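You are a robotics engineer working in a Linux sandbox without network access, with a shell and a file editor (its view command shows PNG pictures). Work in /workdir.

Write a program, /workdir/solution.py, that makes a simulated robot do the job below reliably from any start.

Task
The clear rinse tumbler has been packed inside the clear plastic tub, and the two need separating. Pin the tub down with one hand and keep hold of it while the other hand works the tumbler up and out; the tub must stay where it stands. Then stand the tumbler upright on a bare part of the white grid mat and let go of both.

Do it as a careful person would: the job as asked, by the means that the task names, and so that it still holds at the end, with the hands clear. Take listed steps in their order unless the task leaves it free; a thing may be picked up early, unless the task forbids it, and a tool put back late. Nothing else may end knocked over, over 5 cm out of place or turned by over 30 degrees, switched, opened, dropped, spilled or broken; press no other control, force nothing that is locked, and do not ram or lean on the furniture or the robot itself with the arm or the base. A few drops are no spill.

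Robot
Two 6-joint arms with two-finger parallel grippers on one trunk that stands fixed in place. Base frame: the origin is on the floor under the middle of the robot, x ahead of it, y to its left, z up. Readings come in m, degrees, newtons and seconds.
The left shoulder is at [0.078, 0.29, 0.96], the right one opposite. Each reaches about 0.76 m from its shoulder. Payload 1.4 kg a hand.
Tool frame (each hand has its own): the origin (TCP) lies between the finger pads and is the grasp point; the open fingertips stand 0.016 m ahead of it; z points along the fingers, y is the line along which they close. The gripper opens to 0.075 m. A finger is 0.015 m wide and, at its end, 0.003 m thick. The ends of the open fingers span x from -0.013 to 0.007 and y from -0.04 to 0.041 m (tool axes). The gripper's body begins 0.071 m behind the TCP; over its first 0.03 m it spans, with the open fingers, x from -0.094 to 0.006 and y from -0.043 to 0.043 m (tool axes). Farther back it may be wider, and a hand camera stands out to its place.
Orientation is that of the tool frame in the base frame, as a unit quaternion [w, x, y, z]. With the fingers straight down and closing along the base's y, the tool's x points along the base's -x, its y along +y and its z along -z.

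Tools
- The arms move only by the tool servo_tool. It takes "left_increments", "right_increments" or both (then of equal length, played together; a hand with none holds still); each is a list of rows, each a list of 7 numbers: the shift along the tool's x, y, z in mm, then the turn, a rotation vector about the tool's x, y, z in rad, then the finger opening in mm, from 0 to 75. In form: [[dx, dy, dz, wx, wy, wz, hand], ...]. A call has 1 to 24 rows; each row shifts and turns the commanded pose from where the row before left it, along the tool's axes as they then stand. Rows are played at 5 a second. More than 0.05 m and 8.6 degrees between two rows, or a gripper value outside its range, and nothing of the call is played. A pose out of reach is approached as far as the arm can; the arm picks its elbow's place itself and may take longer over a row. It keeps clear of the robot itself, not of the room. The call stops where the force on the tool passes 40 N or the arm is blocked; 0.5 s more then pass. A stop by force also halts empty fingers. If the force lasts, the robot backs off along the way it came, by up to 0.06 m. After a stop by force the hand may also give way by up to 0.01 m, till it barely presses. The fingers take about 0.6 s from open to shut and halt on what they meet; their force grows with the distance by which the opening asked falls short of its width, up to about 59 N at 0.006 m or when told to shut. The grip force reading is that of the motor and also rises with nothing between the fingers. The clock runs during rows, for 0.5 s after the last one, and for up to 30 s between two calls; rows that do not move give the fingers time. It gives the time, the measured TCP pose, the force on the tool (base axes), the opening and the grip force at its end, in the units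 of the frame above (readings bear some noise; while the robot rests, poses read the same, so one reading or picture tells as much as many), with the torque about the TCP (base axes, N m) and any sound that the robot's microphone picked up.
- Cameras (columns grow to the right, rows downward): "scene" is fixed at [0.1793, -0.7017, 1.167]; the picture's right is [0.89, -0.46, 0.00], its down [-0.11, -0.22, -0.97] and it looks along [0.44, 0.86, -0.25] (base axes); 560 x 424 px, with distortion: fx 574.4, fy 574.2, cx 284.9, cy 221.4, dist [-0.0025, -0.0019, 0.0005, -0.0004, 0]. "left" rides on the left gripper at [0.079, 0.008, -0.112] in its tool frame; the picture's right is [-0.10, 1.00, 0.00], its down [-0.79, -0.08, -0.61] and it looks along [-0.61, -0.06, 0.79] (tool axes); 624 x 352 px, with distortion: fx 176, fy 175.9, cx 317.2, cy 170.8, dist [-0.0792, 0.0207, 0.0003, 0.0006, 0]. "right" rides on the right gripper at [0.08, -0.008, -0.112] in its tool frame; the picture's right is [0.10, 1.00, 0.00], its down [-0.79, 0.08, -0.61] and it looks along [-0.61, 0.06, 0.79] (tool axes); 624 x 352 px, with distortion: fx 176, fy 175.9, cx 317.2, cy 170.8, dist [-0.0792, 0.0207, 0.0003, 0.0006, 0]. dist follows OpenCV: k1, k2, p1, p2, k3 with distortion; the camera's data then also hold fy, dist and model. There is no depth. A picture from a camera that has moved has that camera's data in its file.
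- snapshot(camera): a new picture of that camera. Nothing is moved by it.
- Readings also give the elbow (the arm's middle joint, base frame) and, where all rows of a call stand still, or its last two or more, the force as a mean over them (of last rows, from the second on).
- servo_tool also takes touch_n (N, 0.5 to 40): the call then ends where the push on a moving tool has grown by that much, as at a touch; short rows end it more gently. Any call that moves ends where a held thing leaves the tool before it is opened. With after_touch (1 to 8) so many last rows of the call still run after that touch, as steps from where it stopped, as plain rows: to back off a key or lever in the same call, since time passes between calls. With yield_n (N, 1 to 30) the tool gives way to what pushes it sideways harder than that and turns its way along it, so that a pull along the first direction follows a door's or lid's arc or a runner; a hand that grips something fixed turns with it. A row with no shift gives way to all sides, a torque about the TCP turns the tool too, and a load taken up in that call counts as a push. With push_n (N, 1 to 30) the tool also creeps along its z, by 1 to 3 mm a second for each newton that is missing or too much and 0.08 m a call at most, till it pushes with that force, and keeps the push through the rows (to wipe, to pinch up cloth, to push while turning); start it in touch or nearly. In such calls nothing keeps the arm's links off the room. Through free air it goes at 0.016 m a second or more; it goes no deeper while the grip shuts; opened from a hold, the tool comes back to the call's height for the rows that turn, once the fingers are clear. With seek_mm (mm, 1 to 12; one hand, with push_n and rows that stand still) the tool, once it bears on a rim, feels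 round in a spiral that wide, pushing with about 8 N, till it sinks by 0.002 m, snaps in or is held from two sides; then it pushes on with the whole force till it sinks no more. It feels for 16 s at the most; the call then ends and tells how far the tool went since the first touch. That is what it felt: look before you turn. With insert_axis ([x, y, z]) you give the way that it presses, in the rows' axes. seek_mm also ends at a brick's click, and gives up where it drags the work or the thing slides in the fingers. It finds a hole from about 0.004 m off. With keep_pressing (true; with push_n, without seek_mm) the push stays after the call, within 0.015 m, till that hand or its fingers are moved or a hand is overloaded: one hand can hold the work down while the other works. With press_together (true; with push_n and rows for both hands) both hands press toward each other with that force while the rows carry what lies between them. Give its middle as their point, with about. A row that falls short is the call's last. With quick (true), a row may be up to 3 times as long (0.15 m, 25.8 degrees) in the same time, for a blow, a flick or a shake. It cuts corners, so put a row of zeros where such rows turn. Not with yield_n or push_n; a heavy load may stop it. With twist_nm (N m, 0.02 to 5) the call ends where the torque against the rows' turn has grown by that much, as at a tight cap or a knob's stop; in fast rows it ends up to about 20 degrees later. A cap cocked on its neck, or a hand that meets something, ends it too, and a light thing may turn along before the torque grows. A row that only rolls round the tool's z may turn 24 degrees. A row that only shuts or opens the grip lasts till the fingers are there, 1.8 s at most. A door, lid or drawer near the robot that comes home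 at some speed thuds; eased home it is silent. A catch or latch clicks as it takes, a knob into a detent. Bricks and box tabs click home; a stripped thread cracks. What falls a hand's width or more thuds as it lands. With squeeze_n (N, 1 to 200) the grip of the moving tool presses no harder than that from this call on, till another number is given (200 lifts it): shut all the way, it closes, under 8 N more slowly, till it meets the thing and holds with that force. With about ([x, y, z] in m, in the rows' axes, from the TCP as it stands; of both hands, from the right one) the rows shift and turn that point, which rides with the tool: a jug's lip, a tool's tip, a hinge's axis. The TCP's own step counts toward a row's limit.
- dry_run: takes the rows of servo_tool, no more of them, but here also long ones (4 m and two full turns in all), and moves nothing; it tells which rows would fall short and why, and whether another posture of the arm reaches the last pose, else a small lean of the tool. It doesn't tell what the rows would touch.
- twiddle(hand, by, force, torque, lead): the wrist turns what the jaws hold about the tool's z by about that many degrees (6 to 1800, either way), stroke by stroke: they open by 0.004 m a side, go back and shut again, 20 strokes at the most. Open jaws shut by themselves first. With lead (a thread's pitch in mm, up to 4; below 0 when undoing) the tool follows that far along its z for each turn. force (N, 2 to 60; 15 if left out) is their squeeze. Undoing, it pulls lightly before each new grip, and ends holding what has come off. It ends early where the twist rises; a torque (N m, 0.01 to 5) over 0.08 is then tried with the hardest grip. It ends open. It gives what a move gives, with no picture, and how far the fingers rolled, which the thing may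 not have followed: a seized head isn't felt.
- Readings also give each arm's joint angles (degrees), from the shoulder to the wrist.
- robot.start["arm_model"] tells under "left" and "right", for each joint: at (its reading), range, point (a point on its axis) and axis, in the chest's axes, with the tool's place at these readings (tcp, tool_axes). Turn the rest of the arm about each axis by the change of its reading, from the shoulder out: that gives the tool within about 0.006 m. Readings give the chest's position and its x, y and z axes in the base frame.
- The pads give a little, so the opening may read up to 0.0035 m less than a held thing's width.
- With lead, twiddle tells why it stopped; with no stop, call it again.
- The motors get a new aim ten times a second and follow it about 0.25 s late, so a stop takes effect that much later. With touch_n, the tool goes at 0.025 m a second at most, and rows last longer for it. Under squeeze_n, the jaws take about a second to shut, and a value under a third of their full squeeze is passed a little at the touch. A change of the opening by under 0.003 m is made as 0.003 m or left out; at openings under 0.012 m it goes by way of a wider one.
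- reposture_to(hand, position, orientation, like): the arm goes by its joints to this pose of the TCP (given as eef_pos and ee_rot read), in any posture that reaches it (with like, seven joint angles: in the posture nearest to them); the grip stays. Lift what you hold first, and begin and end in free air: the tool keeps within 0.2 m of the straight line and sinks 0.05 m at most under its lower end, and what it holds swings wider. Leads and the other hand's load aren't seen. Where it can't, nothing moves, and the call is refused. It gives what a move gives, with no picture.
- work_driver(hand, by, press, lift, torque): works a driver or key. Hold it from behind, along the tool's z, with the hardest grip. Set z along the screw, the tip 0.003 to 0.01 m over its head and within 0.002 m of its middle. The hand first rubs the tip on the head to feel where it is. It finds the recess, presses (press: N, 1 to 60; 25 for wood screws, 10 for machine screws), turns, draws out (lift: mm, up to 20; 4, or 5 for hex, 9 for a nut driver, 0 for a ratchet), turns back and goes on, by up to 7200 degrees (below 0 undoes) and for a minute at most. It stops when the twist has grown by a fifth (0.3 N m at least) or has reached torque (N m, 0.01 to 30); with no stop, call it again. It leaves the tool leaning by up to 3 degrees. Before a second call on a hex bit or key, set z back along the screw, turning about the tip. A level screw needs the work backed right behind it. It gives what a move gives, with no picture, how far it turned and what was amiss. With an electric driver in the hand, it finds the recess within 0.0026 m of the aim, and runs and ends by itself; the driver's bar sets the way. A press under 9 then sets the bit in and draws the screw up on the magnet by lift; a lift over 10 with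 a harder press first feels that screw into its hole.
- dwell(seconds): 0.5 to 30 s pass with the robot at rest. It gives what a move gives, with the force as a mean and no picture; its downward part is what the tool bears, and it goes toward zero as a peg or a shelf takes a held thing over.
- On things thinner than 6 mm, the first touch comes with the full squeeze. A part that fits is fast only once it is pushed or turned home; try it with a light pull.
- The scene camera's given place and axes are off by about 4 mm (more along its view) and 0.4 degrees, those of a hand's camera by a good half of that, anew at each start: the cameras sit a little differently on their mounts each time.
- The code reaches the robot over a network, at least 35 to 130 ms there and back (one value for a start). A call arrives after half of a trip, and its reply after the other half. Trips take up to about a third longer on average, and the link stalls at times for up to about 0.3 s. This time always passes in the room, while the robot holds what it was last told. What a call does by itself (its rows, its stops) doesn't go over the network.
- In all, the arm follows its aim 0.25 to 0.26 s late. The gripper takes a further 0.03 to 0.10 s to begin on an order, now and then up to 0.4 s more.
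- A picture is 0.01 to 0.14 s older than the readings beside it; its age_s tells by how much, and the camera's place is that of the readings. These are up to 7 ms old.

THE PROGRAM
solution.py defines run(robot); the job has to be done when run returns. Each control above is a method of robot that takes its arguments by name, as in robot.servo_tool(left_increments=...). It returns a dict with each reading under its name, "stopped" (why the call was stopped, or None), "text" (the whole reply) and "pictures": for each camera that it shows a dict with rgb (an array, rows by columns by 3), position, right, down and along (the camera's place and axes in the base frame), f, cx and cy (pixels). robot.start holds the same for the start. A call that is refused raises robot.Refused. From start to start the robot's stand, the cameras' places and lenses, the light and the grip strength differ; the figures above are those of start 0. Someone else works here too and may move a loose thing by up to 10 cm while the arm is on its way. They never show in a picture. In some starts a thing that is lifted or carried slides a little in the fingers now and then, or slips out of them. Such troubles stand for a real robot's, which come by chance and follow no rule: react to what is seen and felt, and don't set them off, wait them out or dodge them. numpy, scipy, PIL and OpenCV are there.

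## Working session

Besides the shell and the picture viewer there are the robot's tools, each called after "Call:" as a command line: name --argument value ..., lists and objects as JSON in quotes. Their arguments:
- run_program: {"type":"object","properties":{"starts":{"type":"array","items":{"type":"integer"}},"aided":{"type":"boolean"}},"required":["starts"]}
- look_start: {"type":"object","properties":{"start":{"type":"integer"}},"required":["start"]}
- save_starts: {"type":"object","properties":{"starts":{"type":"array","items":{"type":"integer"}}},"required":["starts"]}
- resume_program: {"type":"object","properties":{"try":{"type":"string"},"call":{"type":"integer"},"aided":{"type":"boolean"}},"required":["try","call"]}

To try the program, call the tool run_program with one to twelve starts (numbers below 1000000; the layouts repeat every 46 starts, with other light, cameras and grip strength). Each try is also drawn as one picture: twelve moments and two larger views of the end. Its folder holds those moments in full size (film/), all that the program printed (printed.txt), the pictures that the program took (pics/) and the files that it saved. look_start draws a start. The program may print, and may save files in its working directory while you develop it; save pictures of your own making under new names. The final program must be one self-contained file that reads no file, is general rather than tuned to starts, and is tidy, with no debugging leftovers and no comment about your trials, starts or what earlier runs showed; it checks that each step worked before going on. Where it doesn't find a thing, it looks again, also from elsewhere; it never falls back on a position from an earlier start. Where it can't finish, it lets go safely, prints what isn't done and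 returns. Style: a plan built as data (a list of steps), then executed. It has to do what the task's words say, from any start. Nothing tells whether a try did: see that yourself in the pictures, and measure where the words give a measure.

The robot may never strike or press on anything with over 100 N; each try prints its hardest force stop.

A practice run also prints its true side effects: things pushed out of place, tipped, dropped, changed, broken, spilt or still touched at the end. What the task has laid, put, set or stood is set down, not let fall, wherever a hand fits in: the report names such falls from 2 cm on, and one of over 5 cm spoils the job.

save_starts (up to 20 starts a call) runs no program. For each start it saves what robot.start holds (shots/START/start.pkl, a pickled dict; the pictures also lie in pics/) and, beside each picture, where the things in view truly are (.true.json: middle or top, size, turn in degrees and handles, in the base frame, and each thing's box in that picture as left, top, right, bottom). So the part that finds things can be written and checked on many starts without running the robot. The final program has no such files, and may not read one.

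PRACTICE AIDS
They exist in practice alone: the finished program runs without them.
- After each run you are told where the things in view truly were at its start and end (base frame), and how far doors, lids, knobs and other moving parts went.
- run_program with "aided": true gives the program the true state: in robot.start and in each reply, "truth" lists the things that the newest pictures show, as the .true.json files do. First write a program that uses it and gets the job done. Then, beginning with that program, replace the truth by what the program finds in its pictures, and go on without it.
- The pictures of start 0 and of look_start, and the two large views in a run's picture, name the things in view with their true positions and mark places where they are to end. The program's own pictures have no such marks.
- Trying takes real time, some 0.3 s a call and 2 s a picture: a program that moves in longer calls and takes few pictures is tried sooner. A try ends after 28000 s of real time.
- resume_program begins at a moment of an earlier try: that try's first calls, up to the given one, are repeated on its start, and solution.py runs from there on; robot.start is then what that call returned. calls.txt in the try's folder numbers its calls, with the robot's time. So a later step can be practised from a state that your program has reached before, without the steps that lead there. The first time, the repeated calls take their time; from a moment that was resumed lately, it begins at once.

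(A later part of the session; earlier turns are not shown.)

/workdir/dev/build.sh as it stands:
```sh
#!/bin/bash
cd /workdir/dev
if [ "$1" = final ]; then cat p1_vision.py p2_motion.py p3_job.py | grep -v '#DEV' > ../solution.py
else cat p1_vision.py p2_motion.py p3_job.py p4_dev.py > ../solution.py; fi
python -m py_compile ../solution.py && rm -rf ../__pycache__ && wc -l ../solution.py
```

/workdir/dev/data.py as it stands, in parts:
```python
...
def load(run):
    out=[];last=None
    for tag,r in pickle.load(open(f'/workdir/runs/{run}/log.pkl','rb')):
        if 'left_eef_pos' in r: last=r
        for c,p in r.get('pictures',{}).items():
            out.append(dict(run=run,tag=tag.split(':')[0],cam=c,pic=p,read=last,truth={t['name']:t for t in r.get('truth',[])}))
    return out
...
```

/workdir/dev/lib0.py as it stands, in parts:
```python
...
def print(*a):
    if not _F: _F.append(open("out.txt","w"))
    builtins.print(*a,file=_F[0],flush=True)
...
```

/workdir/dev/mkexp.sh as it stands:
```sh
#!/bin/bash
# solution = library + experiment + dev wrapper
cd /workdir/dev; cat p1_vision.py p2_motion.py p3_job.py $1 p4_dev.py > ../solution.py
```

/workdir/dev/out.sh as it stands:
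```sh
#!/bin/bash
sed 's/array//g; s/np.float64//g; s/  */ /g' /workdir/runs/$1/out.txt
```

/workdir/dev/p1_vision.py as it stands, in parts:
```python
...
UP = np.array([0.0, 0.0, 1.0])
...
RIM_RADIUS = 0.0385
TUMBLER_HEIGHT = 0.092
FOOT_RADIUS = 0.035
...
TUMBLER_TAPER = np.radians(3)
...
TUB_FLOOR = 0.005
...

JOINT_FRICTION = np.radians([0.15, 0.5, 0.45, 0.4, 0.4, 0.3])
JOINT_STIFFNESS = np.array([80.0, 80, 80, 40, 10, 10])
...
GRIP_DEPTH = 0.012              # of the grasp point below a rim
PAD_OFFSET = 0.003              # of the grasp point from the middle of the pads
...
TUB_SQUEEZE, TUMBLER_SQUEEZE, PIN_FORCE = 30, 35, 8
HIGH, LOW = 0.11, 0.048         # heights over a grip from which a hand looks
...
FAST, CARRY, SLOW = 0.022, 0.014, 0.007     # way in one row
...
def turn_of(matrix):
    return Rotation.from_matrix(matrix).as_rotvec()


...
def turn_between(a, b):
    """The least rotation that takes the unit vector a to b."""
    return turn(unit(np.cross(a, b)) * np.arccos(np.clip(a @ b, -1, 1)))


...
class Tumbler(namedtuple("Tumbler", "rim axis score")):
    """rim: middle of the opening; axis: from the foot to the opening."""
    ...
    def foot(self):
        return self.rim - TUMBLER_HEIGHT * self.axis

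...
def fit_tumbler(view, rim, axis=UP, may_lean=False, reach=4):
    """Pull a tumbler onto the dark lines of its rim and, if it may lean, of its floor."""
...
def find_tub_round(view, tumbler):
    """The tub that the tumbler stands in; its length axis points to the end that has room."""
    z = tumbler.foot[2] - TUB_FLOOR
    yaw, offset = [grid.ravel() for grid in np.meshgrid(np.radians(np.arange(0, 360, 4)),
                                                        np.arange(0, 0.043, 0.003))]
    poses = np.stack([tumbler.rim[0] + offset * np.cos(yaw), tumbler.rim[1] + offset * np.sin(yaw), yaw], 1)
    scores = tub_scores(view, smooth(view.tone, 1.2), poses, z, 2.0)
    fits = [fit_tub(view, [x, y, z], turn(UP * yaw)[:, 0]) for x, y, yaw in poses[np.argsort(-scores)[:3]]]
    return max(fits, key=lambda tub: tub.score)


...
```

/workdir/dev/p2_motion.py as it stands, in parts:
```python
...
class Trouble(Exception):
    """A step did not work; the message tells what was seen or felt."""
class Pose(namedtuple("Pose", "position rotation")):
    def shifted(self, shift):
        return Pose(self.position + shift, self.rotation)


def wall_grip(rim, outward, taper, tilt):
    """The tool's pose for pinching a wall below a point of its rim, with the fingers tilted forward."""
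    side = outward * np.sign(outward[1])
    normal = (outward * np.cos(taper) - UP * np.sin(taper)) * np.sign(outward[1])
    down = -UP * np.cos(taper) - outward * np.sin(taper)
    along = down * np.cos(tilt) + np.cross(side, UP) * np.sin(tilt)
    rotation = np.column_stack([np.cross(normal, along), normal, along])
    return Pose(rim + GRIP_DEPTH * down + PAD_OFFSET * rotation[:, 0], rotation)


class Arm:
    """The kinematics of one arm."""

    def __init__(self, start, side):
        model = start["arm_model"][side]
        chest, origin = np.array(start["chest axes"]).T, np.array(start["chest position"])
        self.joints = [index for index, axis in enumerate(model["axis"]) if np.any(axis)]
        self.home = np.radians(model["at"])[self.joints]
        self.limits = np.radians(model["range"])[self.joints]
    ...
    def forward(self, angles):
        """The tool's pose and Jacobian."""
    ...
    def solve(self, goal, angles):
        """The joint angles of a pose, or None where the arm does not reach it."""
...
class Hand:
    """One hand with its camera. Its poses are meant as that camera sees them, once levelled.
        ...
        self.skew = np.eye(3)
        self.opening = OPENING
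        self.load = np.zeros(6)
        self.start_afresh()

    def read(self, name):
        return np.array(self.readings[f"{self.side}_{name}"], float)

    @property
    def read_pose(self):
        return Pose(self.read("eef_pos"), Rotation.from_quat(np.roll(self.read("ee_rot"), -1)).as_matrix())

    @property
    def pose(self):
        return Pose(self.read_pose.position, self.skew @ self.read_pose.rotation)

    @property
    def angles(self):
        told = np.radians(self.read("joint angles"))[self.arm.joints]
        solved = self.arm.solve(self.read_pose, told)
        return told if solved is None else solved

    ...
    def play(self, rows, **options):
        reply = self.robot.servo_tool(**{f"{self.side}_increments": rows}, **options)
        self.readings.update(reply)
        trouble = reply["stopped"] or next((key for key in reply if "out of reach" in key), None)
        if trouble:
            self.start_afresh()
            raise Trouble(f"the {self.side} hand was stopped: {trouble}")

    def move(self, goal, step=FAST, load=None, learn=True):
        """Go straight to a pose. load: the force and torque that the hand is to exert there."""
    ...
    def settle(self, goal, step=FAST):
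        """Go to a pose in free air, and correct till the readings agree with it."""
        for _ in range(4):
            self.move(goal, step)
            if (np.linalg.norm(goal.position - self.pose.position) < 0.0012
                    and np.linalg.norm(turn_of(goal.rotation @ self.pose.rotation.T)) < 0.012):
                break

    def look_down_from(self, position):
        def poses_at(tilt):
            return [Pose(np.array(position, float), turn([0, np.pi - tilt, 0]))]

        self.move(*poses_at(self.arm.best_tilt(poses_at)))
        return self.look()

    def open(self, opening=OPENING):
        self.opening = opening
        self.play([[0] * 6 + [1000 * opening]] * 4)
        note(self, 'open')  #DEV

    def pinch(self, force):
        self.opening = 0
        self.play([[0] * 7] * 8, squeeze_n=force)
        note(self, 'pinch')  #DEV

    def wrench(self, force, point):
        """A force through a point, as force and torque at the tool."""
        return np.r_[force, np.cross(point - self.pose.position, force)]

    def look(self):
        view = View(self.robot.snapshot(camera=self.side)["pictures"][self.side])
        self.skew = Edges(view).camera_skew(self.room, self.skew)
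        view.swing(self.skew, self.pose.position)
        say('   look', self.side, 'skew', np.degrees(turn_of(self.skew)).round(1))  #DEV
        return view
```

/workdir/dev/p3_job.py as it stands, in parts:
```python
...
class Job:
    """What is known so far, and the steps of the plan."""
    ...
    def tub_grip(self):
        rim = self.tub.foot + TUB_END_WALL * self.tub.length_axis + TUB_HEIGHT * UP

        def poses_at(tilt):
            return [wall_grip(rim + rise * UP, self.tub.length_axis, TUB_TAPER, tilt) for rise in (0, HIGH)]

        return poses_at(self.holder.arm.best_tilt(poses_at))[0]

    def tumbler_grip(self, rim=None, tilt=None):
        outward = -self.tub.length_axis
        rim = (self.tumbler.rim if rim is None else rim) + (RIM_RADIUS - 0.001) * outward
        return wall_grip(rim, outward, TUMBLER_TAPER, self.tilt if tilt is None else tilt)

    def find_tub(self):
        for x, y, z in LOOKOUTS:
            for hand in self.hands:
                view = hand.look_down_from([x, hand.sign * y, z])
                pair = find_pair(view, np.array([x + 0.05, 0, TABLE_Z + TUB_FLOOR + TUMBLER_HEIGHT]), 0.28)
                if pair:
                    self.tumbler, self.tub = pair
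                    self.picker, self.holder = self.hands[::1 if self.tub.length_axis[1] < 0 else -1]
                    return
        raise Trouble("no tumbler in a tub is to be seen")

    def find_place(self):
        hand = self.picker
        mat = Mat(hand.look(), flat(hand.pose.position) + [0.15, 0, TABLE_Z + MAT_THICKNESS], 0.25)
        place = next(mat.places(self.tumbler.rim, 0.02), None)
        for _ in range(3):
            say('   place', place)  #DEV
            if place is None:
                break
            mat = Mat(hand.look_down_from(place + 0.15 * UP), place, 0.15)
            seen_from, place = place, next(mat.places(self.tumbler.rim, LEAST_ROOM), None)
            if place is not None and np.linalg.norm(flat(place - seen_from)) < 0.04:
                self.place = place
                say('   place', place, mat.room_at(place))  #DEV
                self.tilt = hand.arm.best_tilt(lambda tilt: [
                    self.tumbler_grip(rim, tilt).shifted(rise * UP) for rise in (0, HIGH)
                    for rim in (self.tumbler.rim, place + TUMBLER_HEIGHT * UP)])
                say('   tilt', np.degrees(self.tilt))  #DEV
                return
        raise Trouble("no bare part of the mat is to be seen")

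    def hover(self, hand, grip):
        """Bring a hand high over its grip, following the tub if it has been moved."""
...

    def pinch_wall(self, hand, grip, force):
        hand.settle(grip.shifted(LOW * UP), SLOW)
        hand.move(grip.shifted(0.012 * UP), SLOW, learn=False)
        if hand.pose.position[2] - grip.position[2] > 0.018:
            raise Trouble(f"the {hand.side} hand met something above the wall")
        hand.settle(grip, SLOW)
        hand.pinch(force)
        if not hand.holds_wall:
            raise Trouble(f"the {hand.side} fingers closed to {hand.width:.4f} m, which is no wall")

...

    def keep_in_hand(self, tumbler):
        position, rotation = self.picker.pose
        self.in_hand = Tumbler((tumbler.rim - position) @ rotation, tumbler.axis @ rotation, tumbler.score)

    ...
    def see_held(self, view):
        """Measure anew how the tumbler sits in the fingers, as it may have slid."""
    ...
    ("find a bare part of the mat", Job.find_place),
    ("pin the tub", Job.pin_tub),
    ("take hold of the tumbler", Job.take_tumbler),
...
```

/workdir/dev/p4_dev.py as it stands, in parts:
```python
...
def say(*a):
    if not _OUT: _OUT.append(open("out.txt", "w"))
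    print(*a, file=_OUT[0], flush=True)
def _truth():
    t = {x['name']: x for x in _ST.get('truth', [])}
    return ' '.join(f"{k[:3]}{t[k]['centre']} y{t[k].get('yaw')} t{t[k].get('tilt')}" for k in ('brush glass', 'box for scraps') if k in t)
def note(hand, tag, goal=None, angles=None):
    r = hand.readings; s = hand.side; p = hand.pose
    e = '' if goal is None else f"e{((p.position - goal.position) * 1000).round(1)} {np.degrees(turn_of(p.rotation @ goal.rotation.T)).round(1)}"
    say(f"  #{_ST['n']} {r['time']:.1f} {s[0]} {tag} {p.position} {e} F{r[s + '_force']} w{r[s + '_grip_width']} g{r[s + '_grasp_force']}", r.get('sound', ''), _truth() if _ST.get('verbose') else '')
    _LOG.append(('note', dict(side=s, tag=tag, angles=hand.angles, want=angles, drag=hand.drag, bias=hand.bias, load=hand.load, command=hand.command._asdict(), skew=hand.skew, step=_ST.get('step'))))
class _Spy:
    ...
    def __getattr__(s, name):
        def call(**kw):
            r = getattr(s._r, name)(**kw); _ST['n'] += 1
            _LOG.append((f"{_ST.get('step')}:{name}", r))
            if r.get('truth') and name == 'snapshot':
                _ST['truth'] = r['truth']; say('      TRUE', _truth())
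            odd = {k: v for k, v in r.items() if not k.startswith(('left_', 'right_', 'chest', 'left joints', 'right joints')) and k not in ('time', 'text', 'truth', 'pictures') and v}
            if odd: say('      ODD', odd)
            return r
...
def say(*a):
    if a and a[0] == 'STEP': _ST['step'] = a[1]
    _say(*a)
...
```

```bash
cd /workdir/dev; cat > e5.py <<'E'

def run(robot):
    import pickle
    st=pickle.load(open('/workdir/runs/009_start110/log.pkl','rb'))[0][1]
    robot.start=dict(robot.start,arm_model=st['arm_model'])
    h=Hand(robot,dict(robot.start),'right',np.eye(3))
    def w(tag,n=2):
        for k in range(n):
            r=robot.dwell(seconds=4);_ST['truth']=r['truth'];say('   ',tag,r['time'],r['right_force'],r['right_wrist_torque'],r['right_grasp_force'],_truth())
    h.pinch(6);w('pinch 6')
    h.move(h.pose,load=h.wrench(-4*UP,h.pose.position+[0,0.02,0]),learn=False);w('press')
    for f in (9,12,15,19,24):
        h.pinch(f);w(f'pinch {f}')
E
./mkexp.sh e5.py
```

```text
(no output)
```

Call:
resume_program --try "009_start110" --call 18 --aided true

```text
start 110: the program ran to its end; ended at 101 s after 21 calls; force stops 0; side effects: scrap box is still touched; picture: runs/012_start110/film.png
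truly, at the start (base frame, m): box for scraps middle [0.445, -0.08, 0.79], turned 90.0 degrees; brush glass middle [0.445, -0.055, 0.811], turned 90.0 degrees; grid mat middle [0.654, -0.001, 0.761], turned 90.0 degrees; lid middle [0.37, -0.32, 0.773], turned 90.0 degrees; lid of the pale pink ink cube middle [0.603, 0.21, 0.778], turned 102.0 degrees; pale pink ink cube middle [0.603, 0.21, 0.772], turned 102.0 degrees; lid of the blush ink cube middle [0.646, -0.257, 0.776], turned 60.0 degrees
truly, at the end (base frame, m): box for scraps middle [0.447, -0.078, 0.79], turned 89.0 degrees; brush glass middle [0.448, -0.044, 0.82], turned 90.0 degrees; grid mat middle [0.654, -0.001, 0.761], turned 90.0 degrees; lid of the pale pink ink cube middle [0.603, 0.21, 0.778], turned 102.0 degrees; pale pink ink cube middle [0.603, 0.21, 0.772], turned 102.0 degrees; lid middle [0.37, -0.32, 0.773], turned 90.0 degrees; oblong acrylic block middle [0.688, 0.102, 0.767], turned 82.0 degrees; sealed pack of lily dies middle [0.613, 0.246, 0.762], turned 86.0 degrees; lid of the blush ink cube middle [0.646, -0.257, 0.776], turned 60.0 degrees; blush ink cube middle [0.646, -0.257, 0.77], turned 60.0 degrees; solid lily stamp middle [0.655, 0.278, 0.763], turned 22.0 degrees; long border stamp middle [0.762, 0.156, 0.765], turned 62.0 degrees; sheet of card with two stamped lilies middle [0.686, -0.055, 0.762], its own corners [[0.824, -0.165, 0.762], [0.827, 0.051, 0.762], [0.548, 0.055, 0.762], [0.544, -0.16, 0.762]], 100% lying open; short border stamp middle [0.78, 0.112, 0.764], turned 152.0 degrees; lily shading stamp middle [0.721, 0.27, 0.775], turned -66.0 degrees; bud cluster stamp middle [0.782, 0.143, 0.764], turned 62.0 degrees
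```

```bash
cd /workdir; dev/out.sh 012_start110
```

```text
 #1 24.7 r pinch [ 0.4412 -0.1512 0.8148] F[-1.7, -1.5, 0.7] w0.0062 g49.3 
 pinch 6 29.3 [-1.9, -1.3, 0.1] [0.07, -0.12, 0.09] 49.4 bru[0.446, -0.049, 0.814] y89.0 t9 box[0.446, -0.079, 0.79] y89.0 t0
 pinch 6 33.9 [-3.0, -0.8, 0.3] [0.09, -0.11, 0.05] 49.0 bru[0.446, -0.046, 0.816] y89.0 t13 box[0.446, -0.079, 0.79] y89.0 t0
 #4 35.3 r move [ 0.4416 -0.1506 0.8141] e[ 0.4 0.6 -0.7] [-0. -0. 0.1] F[0.3, -0.6, 4.3] w0.0062 g49.5 
 press 39.9 [-0.2, -0.2, 5.2] [0.09, 0.06, 0.11] 49.8 bru[0.447, -0.045, 0.818] y89.0 t15 box[0.446, -0.079, 0.79] y89.0 t0
 press 44.4 [-0.5, -0.5, 4.7] [0.11, 0.08, 0.11] 49.4 bru[0.447, -0.044, 0.819] y89.0 t16 box[0.446, -0.079, 0.79] y89.0 t0
 #7 46.6 r pinch [ 0.4417 -0.1505 0.8141] F[-1.3, -1.1, 5.1] w0.0062 g48.9 
 pinch 9 51.2 [-0.4, 0.0, 4.9] [0.16, 0.08, 0.09] 49.3 bru[0.447, -0.044, 0.819] y89.0 t16 box[0.447, -0.078, 0.79] y89.0 t0
 pinch 9 55.8 [0.3, 0.0, 5.5] [0.11, 0.08, 0.12] 48.7 bru[0.447, -0.044, 0.82] y89.0 t16 box[0.447, -0.078, 0.79] y89.0 t0
 #10 58.0 r pinch [ 0.4418 -0.1504 0.8141] F[-0.3, -0.1, 4.2] w0.0062 g49.1 
 pinch 12 62.5 [-0.8, -0.3, 5.4] [0.1, 0.08, 0.1] 49.4 bru[0.447, -0.044, 0.82] y89.0 t17 box[0.447, -0.078, 0.79] y89.0 t0
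 pinch 12 67.1 [0.8, -0.7, 4.3] [0.11, 0.08, 0.07] 49.1 bru[0.447, -0.044, 0.82] y89.0 t17 box[0.447, -0.078, 0.79] y89.0 t0
 #13 69.3 r pinch [ 0.4419 -0.1502 0.8141] F[-1.3, -1.1, 4.2] w0.0062 g49.7 
 pinch 15 73.9 [-0.9, -1.2, 4.6] [0.2, 0.05, 0.01] 48.8 bru[0.448, -0.044, 0.82] y89.0 t17 box[0.447, -0.078, 0.79] y89.0 t0
 pinch 15 78.5 [-2.6, -0.8, 4.7] [0.16, 0.03, 0.02] 49.7 bru[0.448, -0.044, 0.82] y89.0 t17 box[0.447, -0.078, 0.79] y89.0 t0
 #16 80.7 r pinch [ 0.442 -0.1501 0.8141] F[-0.4, -1.6, 4.4] w0.0062 g49.1 
 pinch 19 85.2 [-1.1, -0.8, 3.8] [0.19, 0.03, 0.01] 49.6 bru[0.448, -0.044, 0.82] y89.0 t17 box[0.447, -0.078, 0.79] y89.0 t0
 pinch 19 89.8 [-1.0, -0.5, 4.0] [0.16, 0.05, 0.05] 49.3 bru[0.448, -0.044, 0.82] y89.0 t18 box[0.447, -0.078, 0.79] y89.0 t0
 #19 92.0 r pinch [ 0.4421 -0.1501 0.8142] F[-1.1, -0.3, 5.0] w0.0062 g48.7 
 pinch 24 96.6 [-1.0, -1.0, 4.5] [0.2, 0.04, 0.04] 49.1 bru[0.448, -0.044, 0.82] y90.0 t18 box[0.447, -0.078, 0.79] y89.0 t0
 pinch 24 101.2 [-1.1, -0.8, 4.4] [0.15, 0.04, 0.03] 48.7 bru[0.448, -0.044, 0.82] y90.0 t18 box[0.447, -0.078, 0.79] y89.0 t0
cpu 0.63648831
```

```bash
cd /workdir/dev; cat > e5.py <<'E'

def run(robot):
    import pickle
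    st=pickle.load(open('/workdir/runs/009_start110/log.pkl','rb'))[0][1]
    robot.start=dict(robot.start,arm_model=st['arm_model'])
    h=Hand(robot,dict(robot.start),'right',np.eye(3))
    def w(tag,n=2):
        for k in range(n):
            r=robot.dwell(seconds=4);_ST['truth']=r['truth'];say('   ',tag,r['time'],r['right_force'],r['right_wrist_torque'],r['right_grasp_force'],r['right_grip_width'],_truth())
    for o in (6.5,6,5.5,5,4.5,4):
        h.open(0.014);h.open(o/1000);w(f'open {o}',1)
        h.move(h.pose,load=h.wrench(-4*UP,h.pose.position+[0,0.02,0]),learn=False);w('press',1)
        h.move(h.pose,load=np.zeros(6),learn=False)
E
./mkexp.sh e5.py
```

```text
(no output)
```

Call:
resume_program --try "009_start110" --call 18 --aided true

```text
start 110: the program ran to its end; ended at 112 s after 36 calls; force stops 0; side effects: scrap box is still touched; picture: runs/013_start110/film.png
truly, at the start (base frame, m): box for scraps middle [0.445, -0.08, 0.79], turned 90.0 degrees; brush glass middle [0.445, -0.055, 0.811], turned 90.0 degrees; grid mat middle [0.654, -0.001, 0.761], turned 90.0 degrees; lid middle [0.37, -0.32, 0.773], turned 90.0 degrees; lid of the pale pink ink cube middle [0.603, 0.21, 0.778], turned 102.0 degrees; pale pink ink cube middle [0.603, 0.21, 0.772], turned 102.0 degrees; lid of the blush ink cube middle [0.646, -0.257, 0.776], turned 60.0 degrees
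truly, at the end (base frame, m): box for scraps middle [0.451, -0.073, 0.79], turned 89.0 degrees; brush glass middle [0.451, -0.039, 0.82], turned 89.0 degrees; grid mat middle [0.654, -0.001, 0.761], turned 90.0 degrees; lid of the pale pink ink cube middle [0.603, 0.21, 0.778], turned 102.0 degrees; pale pink ink cube middle [0.603, 0.21, 0.772], turned 102.0 degrees; oblong acrylic block middle [0.688, 0.102, 0.767], turned 82.0 degrees; lid middle [0.37, -0.32, 0.773], turned 90.0 degrees; sealed pack of lily dies middle [0.613, 0.246, 0.762], turned 86.0 degrees; lid of the blush ink cube middle [0.646, -0.257, 0.776], turned 60.0 degrees; blush ink cube middle [0.646, -0.257, 0.77], turned 60.0 degrees; solid lily stamp middle [0.655, 0.278, 0.763], turned 22.0 degrees; long border stamp middle [0.762, 0.156, 0.765], turned 62.0 degrees; sheet of card with two stamped lilies middle [0.686, -0.055, 0.762], its own corners [[0.824, -0.165, 0.762], [0.827, 0.051, 0.762], [0.548, 0.055, 0.762], [0.544, -0.16, 0.762]], 100% lying open; short border stamp middle [0.78, 0.112, 0.764], turned 152.0 degrees; lily shading stamp middle [0.721, 0.27, 0.775], turned -66.0 degrees; bud cluster stamp middle [0.782, 0.143, 0.764], turned 62.0 degrees
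```

```bash
cd /workdir; dev/out.sh 013_start110 | grep -v " r move\| r open.*w0.01"
```

```text
 #2 24.3 r open [ 0.4387 -0.1524 0.8137] F[-2.9, -1.8, 1.2] w0.007 g4.6 
 open 6.5 28.9 [-3.5, -1.4, 0.5] [0.1, -0.12, 0.04] 4.7 0.007 bru[0.445, -0.052, 0.814] y90.0 t7 box[0.445, -0.081, 0.79] y90.0 t0
 press 34.9 [-1.7, -0.9, 3.9] [0.08, 0.02, 0.04] 4.2 0.0072 bru[0.445, -0.048, 0.817] y90.0 t14 box[0.445, -0.081, 0.79] y90.0 t0
 #8 39.6 r open [ 0.4388 -0.1506 0.8134] F[-2.5, -0.9, 0.9] w0.0064 g46.7 
 open 6 44.2 [-3.2, -0.5, 0.6] [0.18, -0.08, 0.04] 47.4 0.0064 bru[0.446, -0.045, 0.819] y90.0 t16 box[0.446, -0.079, 0.79] y90.0 t0
 press 50.2 [-1.1, -0.4, 3.2] [0.25, -0.05, 0.03] 46.4 0.0064 bru[0.447, -0.044, 0.819] y90.0 t16 box[0.446, -0.079, 0.79] y90.0 t0
 #14 54.8 r open [ 0.4395 -0.15 0.8127] F[-3.0, -2.0, -0.2] w0.0067 g12.1 
 open 5.5 59.3 [-3.5, -1.5, 1.9] [0.09, -0.06, 0.05] 11.7 0.0067 bru[0.447, -0.044, 0.82] y89.0 t16 box[0.447, -0.078, 0.79] y89.0 t0
 press 65.3 [-2.0, -1.3, 5.3] [0.09, 0.04, 0.02] 12.9 0.0069 bru[0.447, -0.044, 0.82] y90.0 t17 box[0.447, -0.078, 0.79] y90.0 t0
 #20 69.5 r open [ 0.4406 -0.1488 0.814 ] F[-5.4, -2.4, 1.4] w0.0064 g48.3 
 open 5 74.0 [-3.2, -2.2, 1.2] [0.15, -0.09, 0.04] 48.4 0.0064 bru[0.448, -0.043, 0.82] y89.0 t17 box[0.448, -0.077, 0.79] y89.0 t0
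 press 80.0 [-2.5, -2.2, 3.3] [0.24, -0.12, 0.03] 48.3 0.0064 bru[0.449, -0.042, 0.82] y89.0 t17 box[0.449, -0.077, 0.79] y89.0 t0
 #26 84.6 r open [ 0.4424 -0.1474 0.8147] F[-4.7, -2.8, 1.1] w0.0064 g49.4 
 open 4.5 89.2 [-4.6, -1.8, 1.2] [0.19, -0.1, 0.03] 49.1 0.0062 bru[0.45, -0.041, 0.82] y89.0 t18 box[0.449, -0.075, 0.79] y89.0 t0
 press 95.1 [-1.6, -1.8, 4.8] [0.25, 0.05, 0.09] 48.9 0.0062 bru[0.45, -0.041, 0.82] y89.0 t18 box[0.45, -0.075, 0.79] y89.0 t0
 #32 99.9 r open [ 0.4432 -0.1459 0.8151] F[-2.7, -1.2, 1.0] w0.0062 g49.8 
 open 4 104.5 [-2.5, -1.5, 0.0] [0.16, -0.02, 0.05] 50.1 0.0062 bru[0.45, -0.04, 0.82] y89.0 t18 box[0.45, -0.074, 0.79] y89.0 t0
 press 110.5 [-2.1, -1.2, 4.3] [0.19, -0.03, 0.01] 50.1 0.0062 bru[0.451, -0.04, 0.82] y89.0 t18 box[0.451, -0.074, 0.79] y89.0 t0
cpu 0.57584431
```

```bash
cd /workdir/dev; cat > t14.py <<'E'
import sys;sys.path.insert(0,'/workdir/dev');sys.dont_write_bytecode=True
exec(open('p1_vision.py').read()+open('p2_motion.py').read())
import pickle
np.set_printoptions(precision=2,suppress=True,linewidth=200,sign=' ',floatmode='fixed')
for run in sys.argv[1:]:
    L=pickle.load(open(f'/workdir/runs/{run}/log.pkl','rb'));st=L[0][1];prev={}
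    for s in('right','left'):
      arm=Arm(st,s)
      for tag,n in L:
        if tag=='note' and n['side']==s and n['tag']=='move':
            qc=arm.solve(Pose(**n['command']),n['angles']);q=n['angles']
            print(s[0],'dq',np.degrees(q-prev.get(s,q)).clip(-9,9),'lead',np.degrees(qc-q),'drag',np.degrees(n['drag']));prev[s]=q
E
python t14.py 009_start110
```

```text
r dq [ 0.00  0.00  0.00  0.00  0.00  0.00] lead [-0.14  0.69  0.12 -0.12 -0.01 -0.30] drag [-0.15  0.50  0.45 -0.40  0.40 -0.30]
r dq [-1.14  1.23  9.00 -9.00 -2.75  2.52] lead [-0.03  0.79  0.43 -0.50 -0.45  0.41] drag [-0.15  0.50  0.45 -0.40 -0.40  0.30]
r dq [ 0.18  0.05  0.76 -0.66  0.45  0.30] lead [ 0.21  0.84 -0.02 -0.23  0.26  0.23] drag [ 0.15  0.50  0.45 -0.40  0.40  0.30]
r dq [-0.12  0.32 -0.84  0.76 -0.08 -0.33] lead [-0.00  0.57 -0.53  0.09 -0.09 -0.23] drag [-0.11  0.50 -0.45  0.40  0.05 -0.30]
r dq [ 0.14  0.18 -0.46  0.51 -0.40  1.18] lead [-0.04  0.50 -0.45  0.36 -0.36  0.07] drag [-0.03  0.50 -0.45  0.40 -0.40  0.30]
r dq [-0.14 -0.01 -0.03  0.07  0.59 -0.51] lead [-0.14  0.12 -0.05  0.56 -0.03 -0.31] drag [-0.15  0.19 -0.15  0.40  0.34 -0.30]
r dq [-0.00  0.09  0.15  0.51 -0.99  0.23] lead [-0.05 -0.29  0.34  0.24 -0.18  0.27] drag [-0.08 -0.07  0.27  0.40 -0.40  0.30]
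r dq [ 0.08 -0.01 -0.07 -0.25  1.16  0.04] lead [-0.02 -0.87  0.21 -0.63  0.04  0.13] drag [ 0.01 -0.50  0.11 -0.40  0.40  0.22]
r dq [-0.09  3.42  3.84 -7.85 -0.89  0.12] lead [-0.15  0.63  0.39 -0.56 -0.45 -0.31] drag [-0.15  0.50  0.45 -0.40 -0.40 -0.03]
r dq [-0.17  1.56  1.07 -2.76  0.10 -0.67] lead [ 0.12  0.63  0.30 -0.33  0.25  0.09] drag [-0.05  0.50  0.45 -0.40  0.40 -0.30]
r dq [ 0.28  0.45 -0.38  0.54  0.19  0.94] lead [ 0.24  0.69 -0.47  0.22  0.28  0.23] drag [ 0.15  0.50 -0.45  0.40  0.40  0.30]
r dq [-0.17  0.20  0.00 -0.54  0.29 -0.71] lead [ 0.03  0.55  0.22 -0.29  0.01 -0.11] drag [-0.15  0.50  0.10 -0.40  0.40 -0.30]
r dq [ 0.25  0.01  0.33  0.81 -0.49  0.61] lead [ 0.16 -0.18  0.38 -0.02 -0.57  0.13] drag [ 0.15 -0.07  0.45  0.40 -0.40  0.30]
r dq [ 0.22  0.06  0.35 -0.19  0.32 -0.09] lead [-0.15  2.16  1.68  1.45  1.42 -1.15] drag [ 0.15 -0.07  0.45  0.40 -0.40  0.30]
l dq [ 0.00  0.00  0.00  0.00  0.00  0.00] lead [-0.20 -0.40  0.15 -0.52  0.43 -0.27] drag [-0.15 -0.50  0.45 -0.40  0.40 -0.30]
l dq [-5.88  9.00 -9.00  9.00 -1.23 -5.78] lead [ 0.03  0.28  0.90 -0.61  0.01 -0.35] drag [-0.15  0.50 -0.45  0.40 -0.40 -0.30]
l dq [ 9.00 -9.00  9.00 -7.51  8.68  9.00] lead [ 0.12 -1.17  0.60 -0.26  0.26  0.00] drag [ 0.15 -0.50  0.45  0.40  0.40  0.30]
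```

```bash
cd /workdir/dev; python - <<'E'
s=open('p1_vision.py').read()
s=s.replace("JOINT_FRICTION = np.radians([0.15, 0.5, 0.45, 0.4, 0.4, 0.3])","JOINT_FRICTION = np.radians([0.1, 0.6, 0.4, 0.35, 0.25, 0.2])")
s=s.replace('''    @property
    def lean(self):''','''    @property
    def lowest(self):
        return self.foot[2] - FOOT_RADIUS * np.sin(self.lean)

    @property
    def lean(self):''')
s=s.replace("z = tumbler.foot[2] - TUB_FLOOR","z = tumbler.lowest - TUB_FLOOR")
s=s.replace("poses = np.stack([tumbler.rim[0] + offset * np.cos(yaw), tumbler.rim[1] + offset * np.sin(yaw), yaw], 1)","poses = np.stack([tumbler.foot[0] + offset * np.cos(yaw), tumbler.foot[1] + offset * np.sin(yaw), yaw], 1)")
open('p1_vision.py','w').write(s)
s=open('p2_motion.py').read()
a=s.index("def wall_grip");b=s.index("class Arm")
s=s[:a]+'''def wall_grip(rim, outward, taper, tilt, up=UP):
    """The tool's pose for pinching a wall below a point of its rim, with the fingers tilted forward."""
    sign = np.sign(outward[1])
    normal = sign * (outward * np.cos(taper) - up * np.sin(taper))
    down = -up * np.cos(taper) - outward * np.sin(taper)
    along = down * np.cos(tilt) + sign * np.cross(outward, up) * np.sin(tilt)
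    rotation = np.column_stack([np.cross(normal, along), normal, along])
    return Pose(rim + GRIP_DEPTH * down + PAD_OFFSET * rotation[:, 0], rotation)


'''+s[b:]
a=s.index("        for _ in range(4):\n            self.move(goal, step)");b=s.index("    def look_down_from")
s=s[:a]+'''        for _ in range(3):
            self.move(goal, step)
            if (np.linalg.norm(goal.position - self.pose.position) < 0.003
                    and np.linalg.norm(turn_of(goal.rotation @ self.pose.rotation.T)) < 0.02):
                break

'''+s[b:]
s=s.replace("self.play([[0] * 7] * 8, squeeze_n=force)","self.play([[0] * 7] * 2, squeeze_n=force)")
open('p2_motion.py','w').write(s)
s=open('p3_job.py').read()
a=s.index("    def tumbler_grip");b=s.index("    def find_tub(")
s=s[:a]+'''    def tumbler_grip(self, tumbler=None, tilt=None):
        rim, axis, _ = tumbler or self.tumbler
        outward = turn_between(UP, axis) @ -self.tub.length_axis
        return wall_grip(rim + (RIM_RADIUS - 0.001) * outward, outward, TUMBLER_TAPER, tilt or self.tilt, axis)

'''+s[b:]
s=s.replace('''                    self.tumbler_grip(rim, tilt).shifted(rise * UP) for rise in (0, HIGH)
                    for rim in (self.tumbler.rim, place + TUMBLER_HEIGHT * UP)])''','''                    self.tumbler_grip(tumbler, tilt).shifted(rise * UP) for rise in (0, HIGH)
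                    for tumbler in (self.tumbler, Tumbler(place + TUMBLER_HEIGHT * UP, UP, 1))])''')
a=s.index("    def pinch_wall");b=s.index("    def keep_in_hand")
s=s[:a]+'''    def straddle(self, hand, grip):
        """Lower the open fingers on either side of a wall."""
        hand.move(grip.shifted(0.012 * UP), SLOW, learn=False)
        if hand.pose.position[2] - grip.position[2] > 0.02:
            raise Trouble(f"the {hand.side} hand met something above the wall")
        hand.settle(grip, SLOW)

    def pinch_wall(self, hand, force):
        hand.pinch(force)
        if not hand.holds_wall:
            raise Trouble(f"the {hand.side} fingers closed to {hand.width:.4f} m, which is no wall")

    def reach_tumbler(self):
        hand = self.picker
        self.hover(hand, self.tumbler_grip)
        hand.move(self.tumbler_grip().shifted(LOW * UP))
        tumbler = fit_tumbler(hand.look(), self.tumbler.rim)
        say('   tumbler', tumbler, (tumbler.rim - self.tumbler.rim) * 1000)  #DEV
        if tumbler.score < 0.4:
            raise Trouble("the tumbler is no longer where it was seen")
        self.tumbler = tumbler
        self.straddle(hand, self.tumbler_grip())
        self.keep_in_hand(tumbler)

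    def pin_tub(self):
        hand = self.holder
        self.hover(hand, self.tub_grip)
        hand.settle(self.tub_grip().shifted(LOW * UP))
        self.straddle(hand, self.tub_grip())
        self.pinch_wall(hand, TUB_SQUEEZE)
        hand.move(hand.pose, load=hand.wrench(-PIN_FORCE * UP, self.tub.foot + 0.015 * self.tub.length_axis), learn=False)
        self.pinned_at = hand.pose.position

    def check_pin(self):
        if not self.holder.holds_wall:
            raise Trouble("the tub has left the fingers")

    def take_tumbler(self):
        self.pinch_wall(self.picker, TUMBLER_SQUEEZE)
        self.see_held(self.picker.look())

'''+s[b:]
s=s.replace('''    ("pin the tub", Job.pin_tub),''','''    ("reach for the tumbler", Job.reach_tumbler),
    ("pin the tub", Job.pin_tub),''')
open('p3_job.py','w').write(s)
s=open('p4_dev.py').read()
s=s.replace("""            if r.get('truth') and name == 'snapshot':
                _ST['truth'] = r['truth']; say('      TRUE', _truth())
""","""            if r.get('truth'): _ST['truth'] = r['truth']
""").replace("_truth() if _ST.get('verbose') else ''","_truth()")
open('p4_dev.py','w').write(s)
E
./build.sh
```

```text
896 ../solution.py
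```

Call:
run_program --starts '[110]' --aided true

```text
start 110: the program ran to its end; ended at 36 s after 27 calls; force stops 0; side effects: scrap box is still touched; picture: runs/014_start110/film.png
truly, at the start (base frame, m): box for scraps middle [0.445, -0.08, 0.79], turned 90.0 degrees; brush glass middle [0.445, -0.055, 0.811], turned 90.0 degrees; grid mat middle [0.654, -0.001, 0.761], turned 90.0 degrees; lid middle [0.37, -0.32, 0.773], turned 90.0 degrees; lid of the pale pink ink cube middle [0.603, 0.21, 0.778], turned 102.0 degrees; pale pink ink cube middle [0.603, 0.21, 0.772], turned 102.0 degrees; lid of the blush ink cube middle [0.646, -0.257, 0.776], turned 60.0 degrees
truly, at the end (base frame, m): box for scraps middle [0.442, -0.072, 0.79], turned 92.0 degrees; brush glass middle [0.442, -0.056, 0.817], turned 91.0 degrees; grid mat middle [0.654, -0.001, 0.761], turned 90.0 degrees; lid middle [0.37, -0.32, 0.773], turned 90.0 degrees; lid of the blush ink cube middle [0.646, -0.257, 0.776], turned 60.0 degrees; blush ink cube middle [0.646, -0.257, 0.77], turned 60.0 degrees; sheet of card with two stamped lilies middle [0.686, -0.055, 0.762], its own corners [[0.824, -0.165, 0.762], [0.827, 0.051, 0.762], [0.548, 0.055, 0.762], [0.544, -0.16, 0.762]], 100% lying open; clear case of red inks middle [0.681, -0.276, 0.766], turned 60.0 degrees; lid of the clear case of red inks middle [0.689, -0.281, 0.781], turned to -0.0 degrees (shut 0.0, open 150.0); lid of the vermilion ink cube middle [0.706, -0.291, 0.776], turned 150.0 degrees; lid of the coral ink cube middle [0.747, -0.239, 0.775], turned -46.0 degrees; coral ink cube middle [0.747, -0.239, 0.768], turned -46.0 degrees; oblong acrylic block middle [0.688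, 0.102, 0.767], turned 82.0 degrees; lid of the pale pink ink cube middle [0.603, 0.21, 0.778], turned 102.0 degrees; pale pink ink cube middle [0.603, 0.21, 0.772], turned 102.0 degrees; lid of the ruby ink cube middle [0.735, -0.307, 0.776], turned -120.0 degrees
truly, parts that move: lid of the clear case of red inks turns from 0 (shut) to 150 (open) degrees: -0 at the start, -0 to -0 on the way, -0 at the end
Could not draw the tumbler out: the left hand was stopped: stopped in row 6 (left hand): the held thing left the tool; the commanded pose is now the measured one
```

```bash
cd /workdir; dev/out.sh 014_start110 | tail -n +12
```

```text
STEP reach for the tumbler
 #6 8.6 l move [ 0.4433 -0.0202 0.9531] e[ 0.9 -0.4 -4. ] [0.4 0.7 0.2] F[7.5, -5.8, 1.6] w0.0254 g0.0 bru[0.445, -0.055, 0.811] y90.0 t0 box[0.445, -0.08, 0.79] y90.0 t0
 look left skew [0.9 1.3 0.6]
 pairs [(([ 0.445 , -0.0604, 0.8628]), 0.79, ([ 0.4446, -0.0841, 0.7658]), ([ 0.01, -1. ]), 0.83)]
 #8 10.5 l move [ 0.4427 -0.0229 0.8965] e[ 0.7 0.7 -0.8] [-0.2 -0.3 0.1] F[4.4, -5.3, 0.3] w0.0254 g0.0 bru[0.445, -0.055, 0.811] y90.0 t0 box[0.445, -0.08, 0.79] y90.0 t0
 look left skew [0.5 1.3 0.1]
 tumbler Tumbler(rim=([ 0.4445, -0.0624, 0.863 ]), axis=([-0., 0., 1.]), score=0.656584620475769) [-0.4421 -2.0057 0.2317]
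 #10 12.6 l move [ 0.4394 -0.0247 0.8596] e[-2.2 0.9 -1.9] [ 0.2 0. -0.3] F[-4.1, 3.9, 0.5] w0.0254 g0.0 bru[0.445, -0.055, 0.811] y90.0 t0 box[0.445, -0.08, 0.79] y90.0 t0
 #11 13.8 l move [ 0.4425 -0.0262 0.8527] e[ 0.9 -0.6 3.2] [-0.1 -0.4 -0.2] F[0.4, 0.7, 1.5] w0.0254 g0.2 bru[0.445, -0.055, 0.811] y90.0 t0 box[0.445, -0.08, 0.79] y90.0 t0
 #12 14.8 l move [ 0.4379 -0.0244 0.8462] e[-3.7 1.2 -3.3] [ 0.4 0.7 -0.1] F[1.1, -1.9, 0.1] w0.0254 g0.0 bru[0.445, -0.055, 0.811] y90.0 t0 box[0.445, -0.08, 0.79] y90.0 t0
 #13 15.8 l move [ 0.4437 -0.0261 0.85 ] e[ 2.1 -0.5 0.5] [-0.3 -0.4 0.2] F[0.7, -2.0, -1.0] w0.0254 g0.0 bru[0.445, -0.055, 0.811] y90.0 t0 box[0.445, -0.08, 0.79] y90.0 t0
STEP pin the tub
 #14 18.4 r move [ 0.4412 -0.1575 0.923 ] e[-1.4 1.5 -0.6] [-0.1 -0. 0.1] F[0.6, 0.9, 3.1] w0.0262 g0.1 bru[0.445, -0.055, 0.811] y90.0 t0 box[0.445, -0.08, 0.79] y90.0 t0
 look right skew [-3.5 1. 1.9]
 pairs [(([ 0.4432, -0.0539, 0.8623]), 0.64, ([ 0.4422, -0.0797, 0.7653]), ([ 0.012, -1. ]), 0.68)]
 #16 20.2 r move [ 0.4411 -0.1559 0.8613] e[ 0.7 -1.4 0.2] [-0.2 0. 0.1] F[-1.1, -0.5, 1.5] w0.0262 g0.1 bru[0.445, -0.055, 0.811] y90.0 t0 box[0.445, -0.08, 0.79] y90.0 t0
 #17 22.2 r move [ 0.4407 -0.1535 0.8252] e[0.3 1. 0.1] [ 0.2 -0.1 0. ] F[0.4, -0.8, 1.5] w0.0262 g0.0 bru[0.445, -0.055, 0.811] y90.0 t0 box[0.445, -0.08, 0.79] y90.0 t0
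 #18 23.4 r move [ 0.4418 -0.1565 0.8127] e[ 1.4 -2. -0.4] [ 0.2 -0.1 -0.2] F[-0.3, 1.3, 1.0] w0.0262 g0.2 bru[0.445, -0.055, 0.811] y90.0 t0 box[0.445, -0.08, 0.79] y90.0 t0
 #19 25.2 r pinch [ 0.442 -0.1558 0.8126] F[1.1, 0.3, 2.1] w0.0064 g47.1 bru[0.445, -0.057, 0.812] y90.0 t0 box[0.445, -0.082, 0.79] y90.0 t0
 #20 27.0 r move [ 0.4411 -0.1557 0.8106] e[-0.9 0.1 -2. ] [-0. -0.1 0.1] F[-1.8, -1.7, 9.6] w0.0062 g47.3 bru[0.445, -0.058, 0.813] y90.0 t0 box[0.445, -0.082, 0.79] y90.0 t0
STEP take hold of the tumbler
 #21 28.6 l pinch [ 0.4436 -0.0263 0.8501] F[-2.7, 2.5, 1.0] w0.0056 g32.0 bru[0.445, -0.057, 0.813] y91.0 t2 box[0.445, -0.083, 0.79] y90.0 t0
 look left skew [1.1 1.6 0.8]
 held [ 0.447 -0.0623 0.8643] d [2.8 0.6 1.8] lean [0.3 1.4] was [ 0.4 -1. ] 0.15
STEP draw the tumbler out
 #23 30.0 l move [ 0.4435 -0.0267 0.8524] e[-0.1 -0.4 -0.7] [-0.1 -0.1 -0.1] F[0.4, -1.7, -4.2] w0.0054 g32.4 bru[0.445, -0.057, 0.814] y91.0 t2 box[0.445, -0.083, 0.79] y90.0 t0
 #24 31.0 l move [ 0.4435 -0.0258 0.8535] e[-0.1 0.5 -4.6] [0.1 0.1 0.1] F[-4.5, 4.6, -7.5] w0.0054 g32.1 bru[0.445, -0.056, 0.815] y91.0 t1 box[0.445, -0.082, 0.79] y91.0 t0
 #25 32.2 l move [ 0.4394 -0.0228 0.8571] e[-4.2 3.5 -9. ] [1.2 1.2 0.2] F[0.0, 1.3, -9.1] w0.0054 g32.0 bru[0.441, -0.051, 0.818] y92.0 t1 box[0.442, -0.077, 0.791] y92.0 t1
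 #26 33.8 l move [ 0.4381 -0.0195 0.8639] e[ -5.5 6.8 -14.2] [2.1 1.8 0.2] F[2.2, -1.6, -11.2] w0.0054 g31.6 bru[0.44, -0.048, 0.822] y92.0 t2 box[0.44, -0.073, 0.794] y92.0 t3
 ODD {'stopped': 'stopped in row 6 (left hand): the held thing left the tool; the commanded pose is now the measured one', 'stopped in row 6 (left hand)': 'the held thing left the tool; the commanded pose is now the measured one'}
cpu 2.579597729
```

```bash
cd /workdir/dev; cat > e6.py <<'E'

def run(robot):
    import pickle
    L=pickle.load(open('/workdir/runs/014_start110/log.pkl','rb'));st=L[0][1]
    robot.start=dict(robot.start,arm_model=st['arm_model']);rd=dict(robot.start)
    h=Hand(robot,rd,'right',np.eye(3));l=Hand(robot,rd,'left',np.eye(3))
    for x in (h,l):
        n=[n for t,n in L if t=='note' and n['side']==x.side and n['step'] in('pin the tub','reach for the tumbler')][-(2 if x is h else 1)]
        x.drag=n['drag']
    h.pinch(200);l.pinch(200)
    h.move(h.pose,load=h.wrench(-10*UP,h.pose.position+[0,0.06,0]),learn=False)
    b=l.pose;c=b.position+[0,-0.037,0];hb=h.pose
    for P in (3,6,9,12,14,16,18,20,22,24):
        l.move(b.shifted(0.002*UP),SLOW,l.wrench(P*UP,c),learn=False)
        say('      rightF',rd['right_force'],rd['right_wrist_torque'],rd['right_grip_width'],rd['right_grasp_force'],h.pose.position, 'leftT',rd['left_wrist_torque'])
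        h.move(hb,load=h.wrench(-(P+5)*UP,h.pose.position+[0,0.08,0]),learn=False)
        if l.pose.position[2]-b.position[2]>0.03:break
E
./mkexp.sh e6.py
```

```text
(no output)
```

Call:
resume_program --try "014_start110" --call 18 --aided true

```text
start 110: the program crashed; ended at 44 s after 16 calls; force stops 0; side effects: scrap box is still touched; picture: runs/015_start110/film.png
truly, at the start (base frame, m): box for scraps middle [0.445, -0.08, 0.79], turned 90.0 degrees; brush glass middle [0.445, -0.055, 0.811], turned 90.0 degrees; grid mat middle [0.654, -0.001, 0.761], turned 90.0 degrees; lid middle [0.37, -0.32, 0.773], turned 90.0 degrees; lid of the pale pink ink cube middle [0.603, 0.21, 0.778], turned 102.0 degrees; pale pink ink cube middle [0.603, 0.21, 0.772], turned 102.0 degrees; lid of the blush ink cube middle [0.646, -0.257, 0.776], turned 60.0 degrees
truly, at the end (base frame, m): box for scraps middle [0.448, -0.076, 0.791], turned 92.0 degrees; brush glass middle [0.449, -0.069, 0.821], turned 90.0 degrees; grid mat middle [0.654, -0.001, 0.761], turned 90.0 degrees; lid middle [0.37, -0.32, 0.773], turned 90.0 degrees; lid of the blush ink cube middle [0.646, -0.257, 0.776], turned 60.0 degrees; blush ink cube middle [0.646, -0.257, 0.77], turned 60.0 degrees; sheet of card with two stamped lilies middle [0.686, -0.055, 0.762], its own corners [[0.824, -0.165, 0.762], [0.827, 0.051, 0.762], [0.548, 0.055, 0.762], [0.544, -0.16, 0.762]], 100% lying open; clear case of red inks middle [0.681, -0.276, 0.766], turned 60.0 degrees; lid of the clear case of red inks middle [0.689, -0.281, 0.781], turned to -0.0 degrees (shut 0.0, open 150.0); lid of the vermilion ink cube middle [0.706, -0.291, 0.776], turned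 150.0 degrees; oblong acrylic block middle [0.688, 0.102, 0.767], turned 82.0 degrees; lid of the coral ink cube middle [0.747, -0.239, 0.775], turned -46.0 degrees; coral ink cube middle [0.747, -0.239, 0.768], turned -46.0 degrees; lid of the pale pink ink cube middle [0.603, 0.21, 0.778], turned 102.0 degrees; lid of the ruby ink cube middle [0.735, -0.307, 0.776], turned -120.0 degrees; pale pink ink cube middle [0.603, 0.21, 0.772], turned 102.0 degrees
truly, parts that move: lid of the clear case of red inks turns from 0 (shut) to 150 (open) degrees: -0 at the start, -0 to -0 on the way, -0 at the end
Traceback (most recent call last):
  File "solution.py", line 908, in run
    _run(_Spy(robot))
    ~~~~^^^^^^^^^^^^^
  File "solution.py", line 869, in run
    l.move(b.shifted(0.002*UP),SLOW,l.wrench(P*UP,c),learn=False)
    ~~~~~~^^^^^^^^^^^^^^^^^^^^^^^^^^^^^^^^^^^^^^^^^^^^^^^^^^^^^^^
  File "solution.py", line 584, in move
    self.play(rows + [[0] * 6 + [1000 * self.opening]])
    ~~~~~~~~~^^^^^^^^^^^^^^^^^^^^^^^^^^^^^^^^^^^^^^^^^^
  File "solution.py", line 560, in play
    raise Trouble(f"the {self.side} hand was stopped: {trouble}")
<run_path>.Trouble: the left hand was stopped: stopped in row 3 (left hand): the held thing left the tool; the commanded pose is now the measured one
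```

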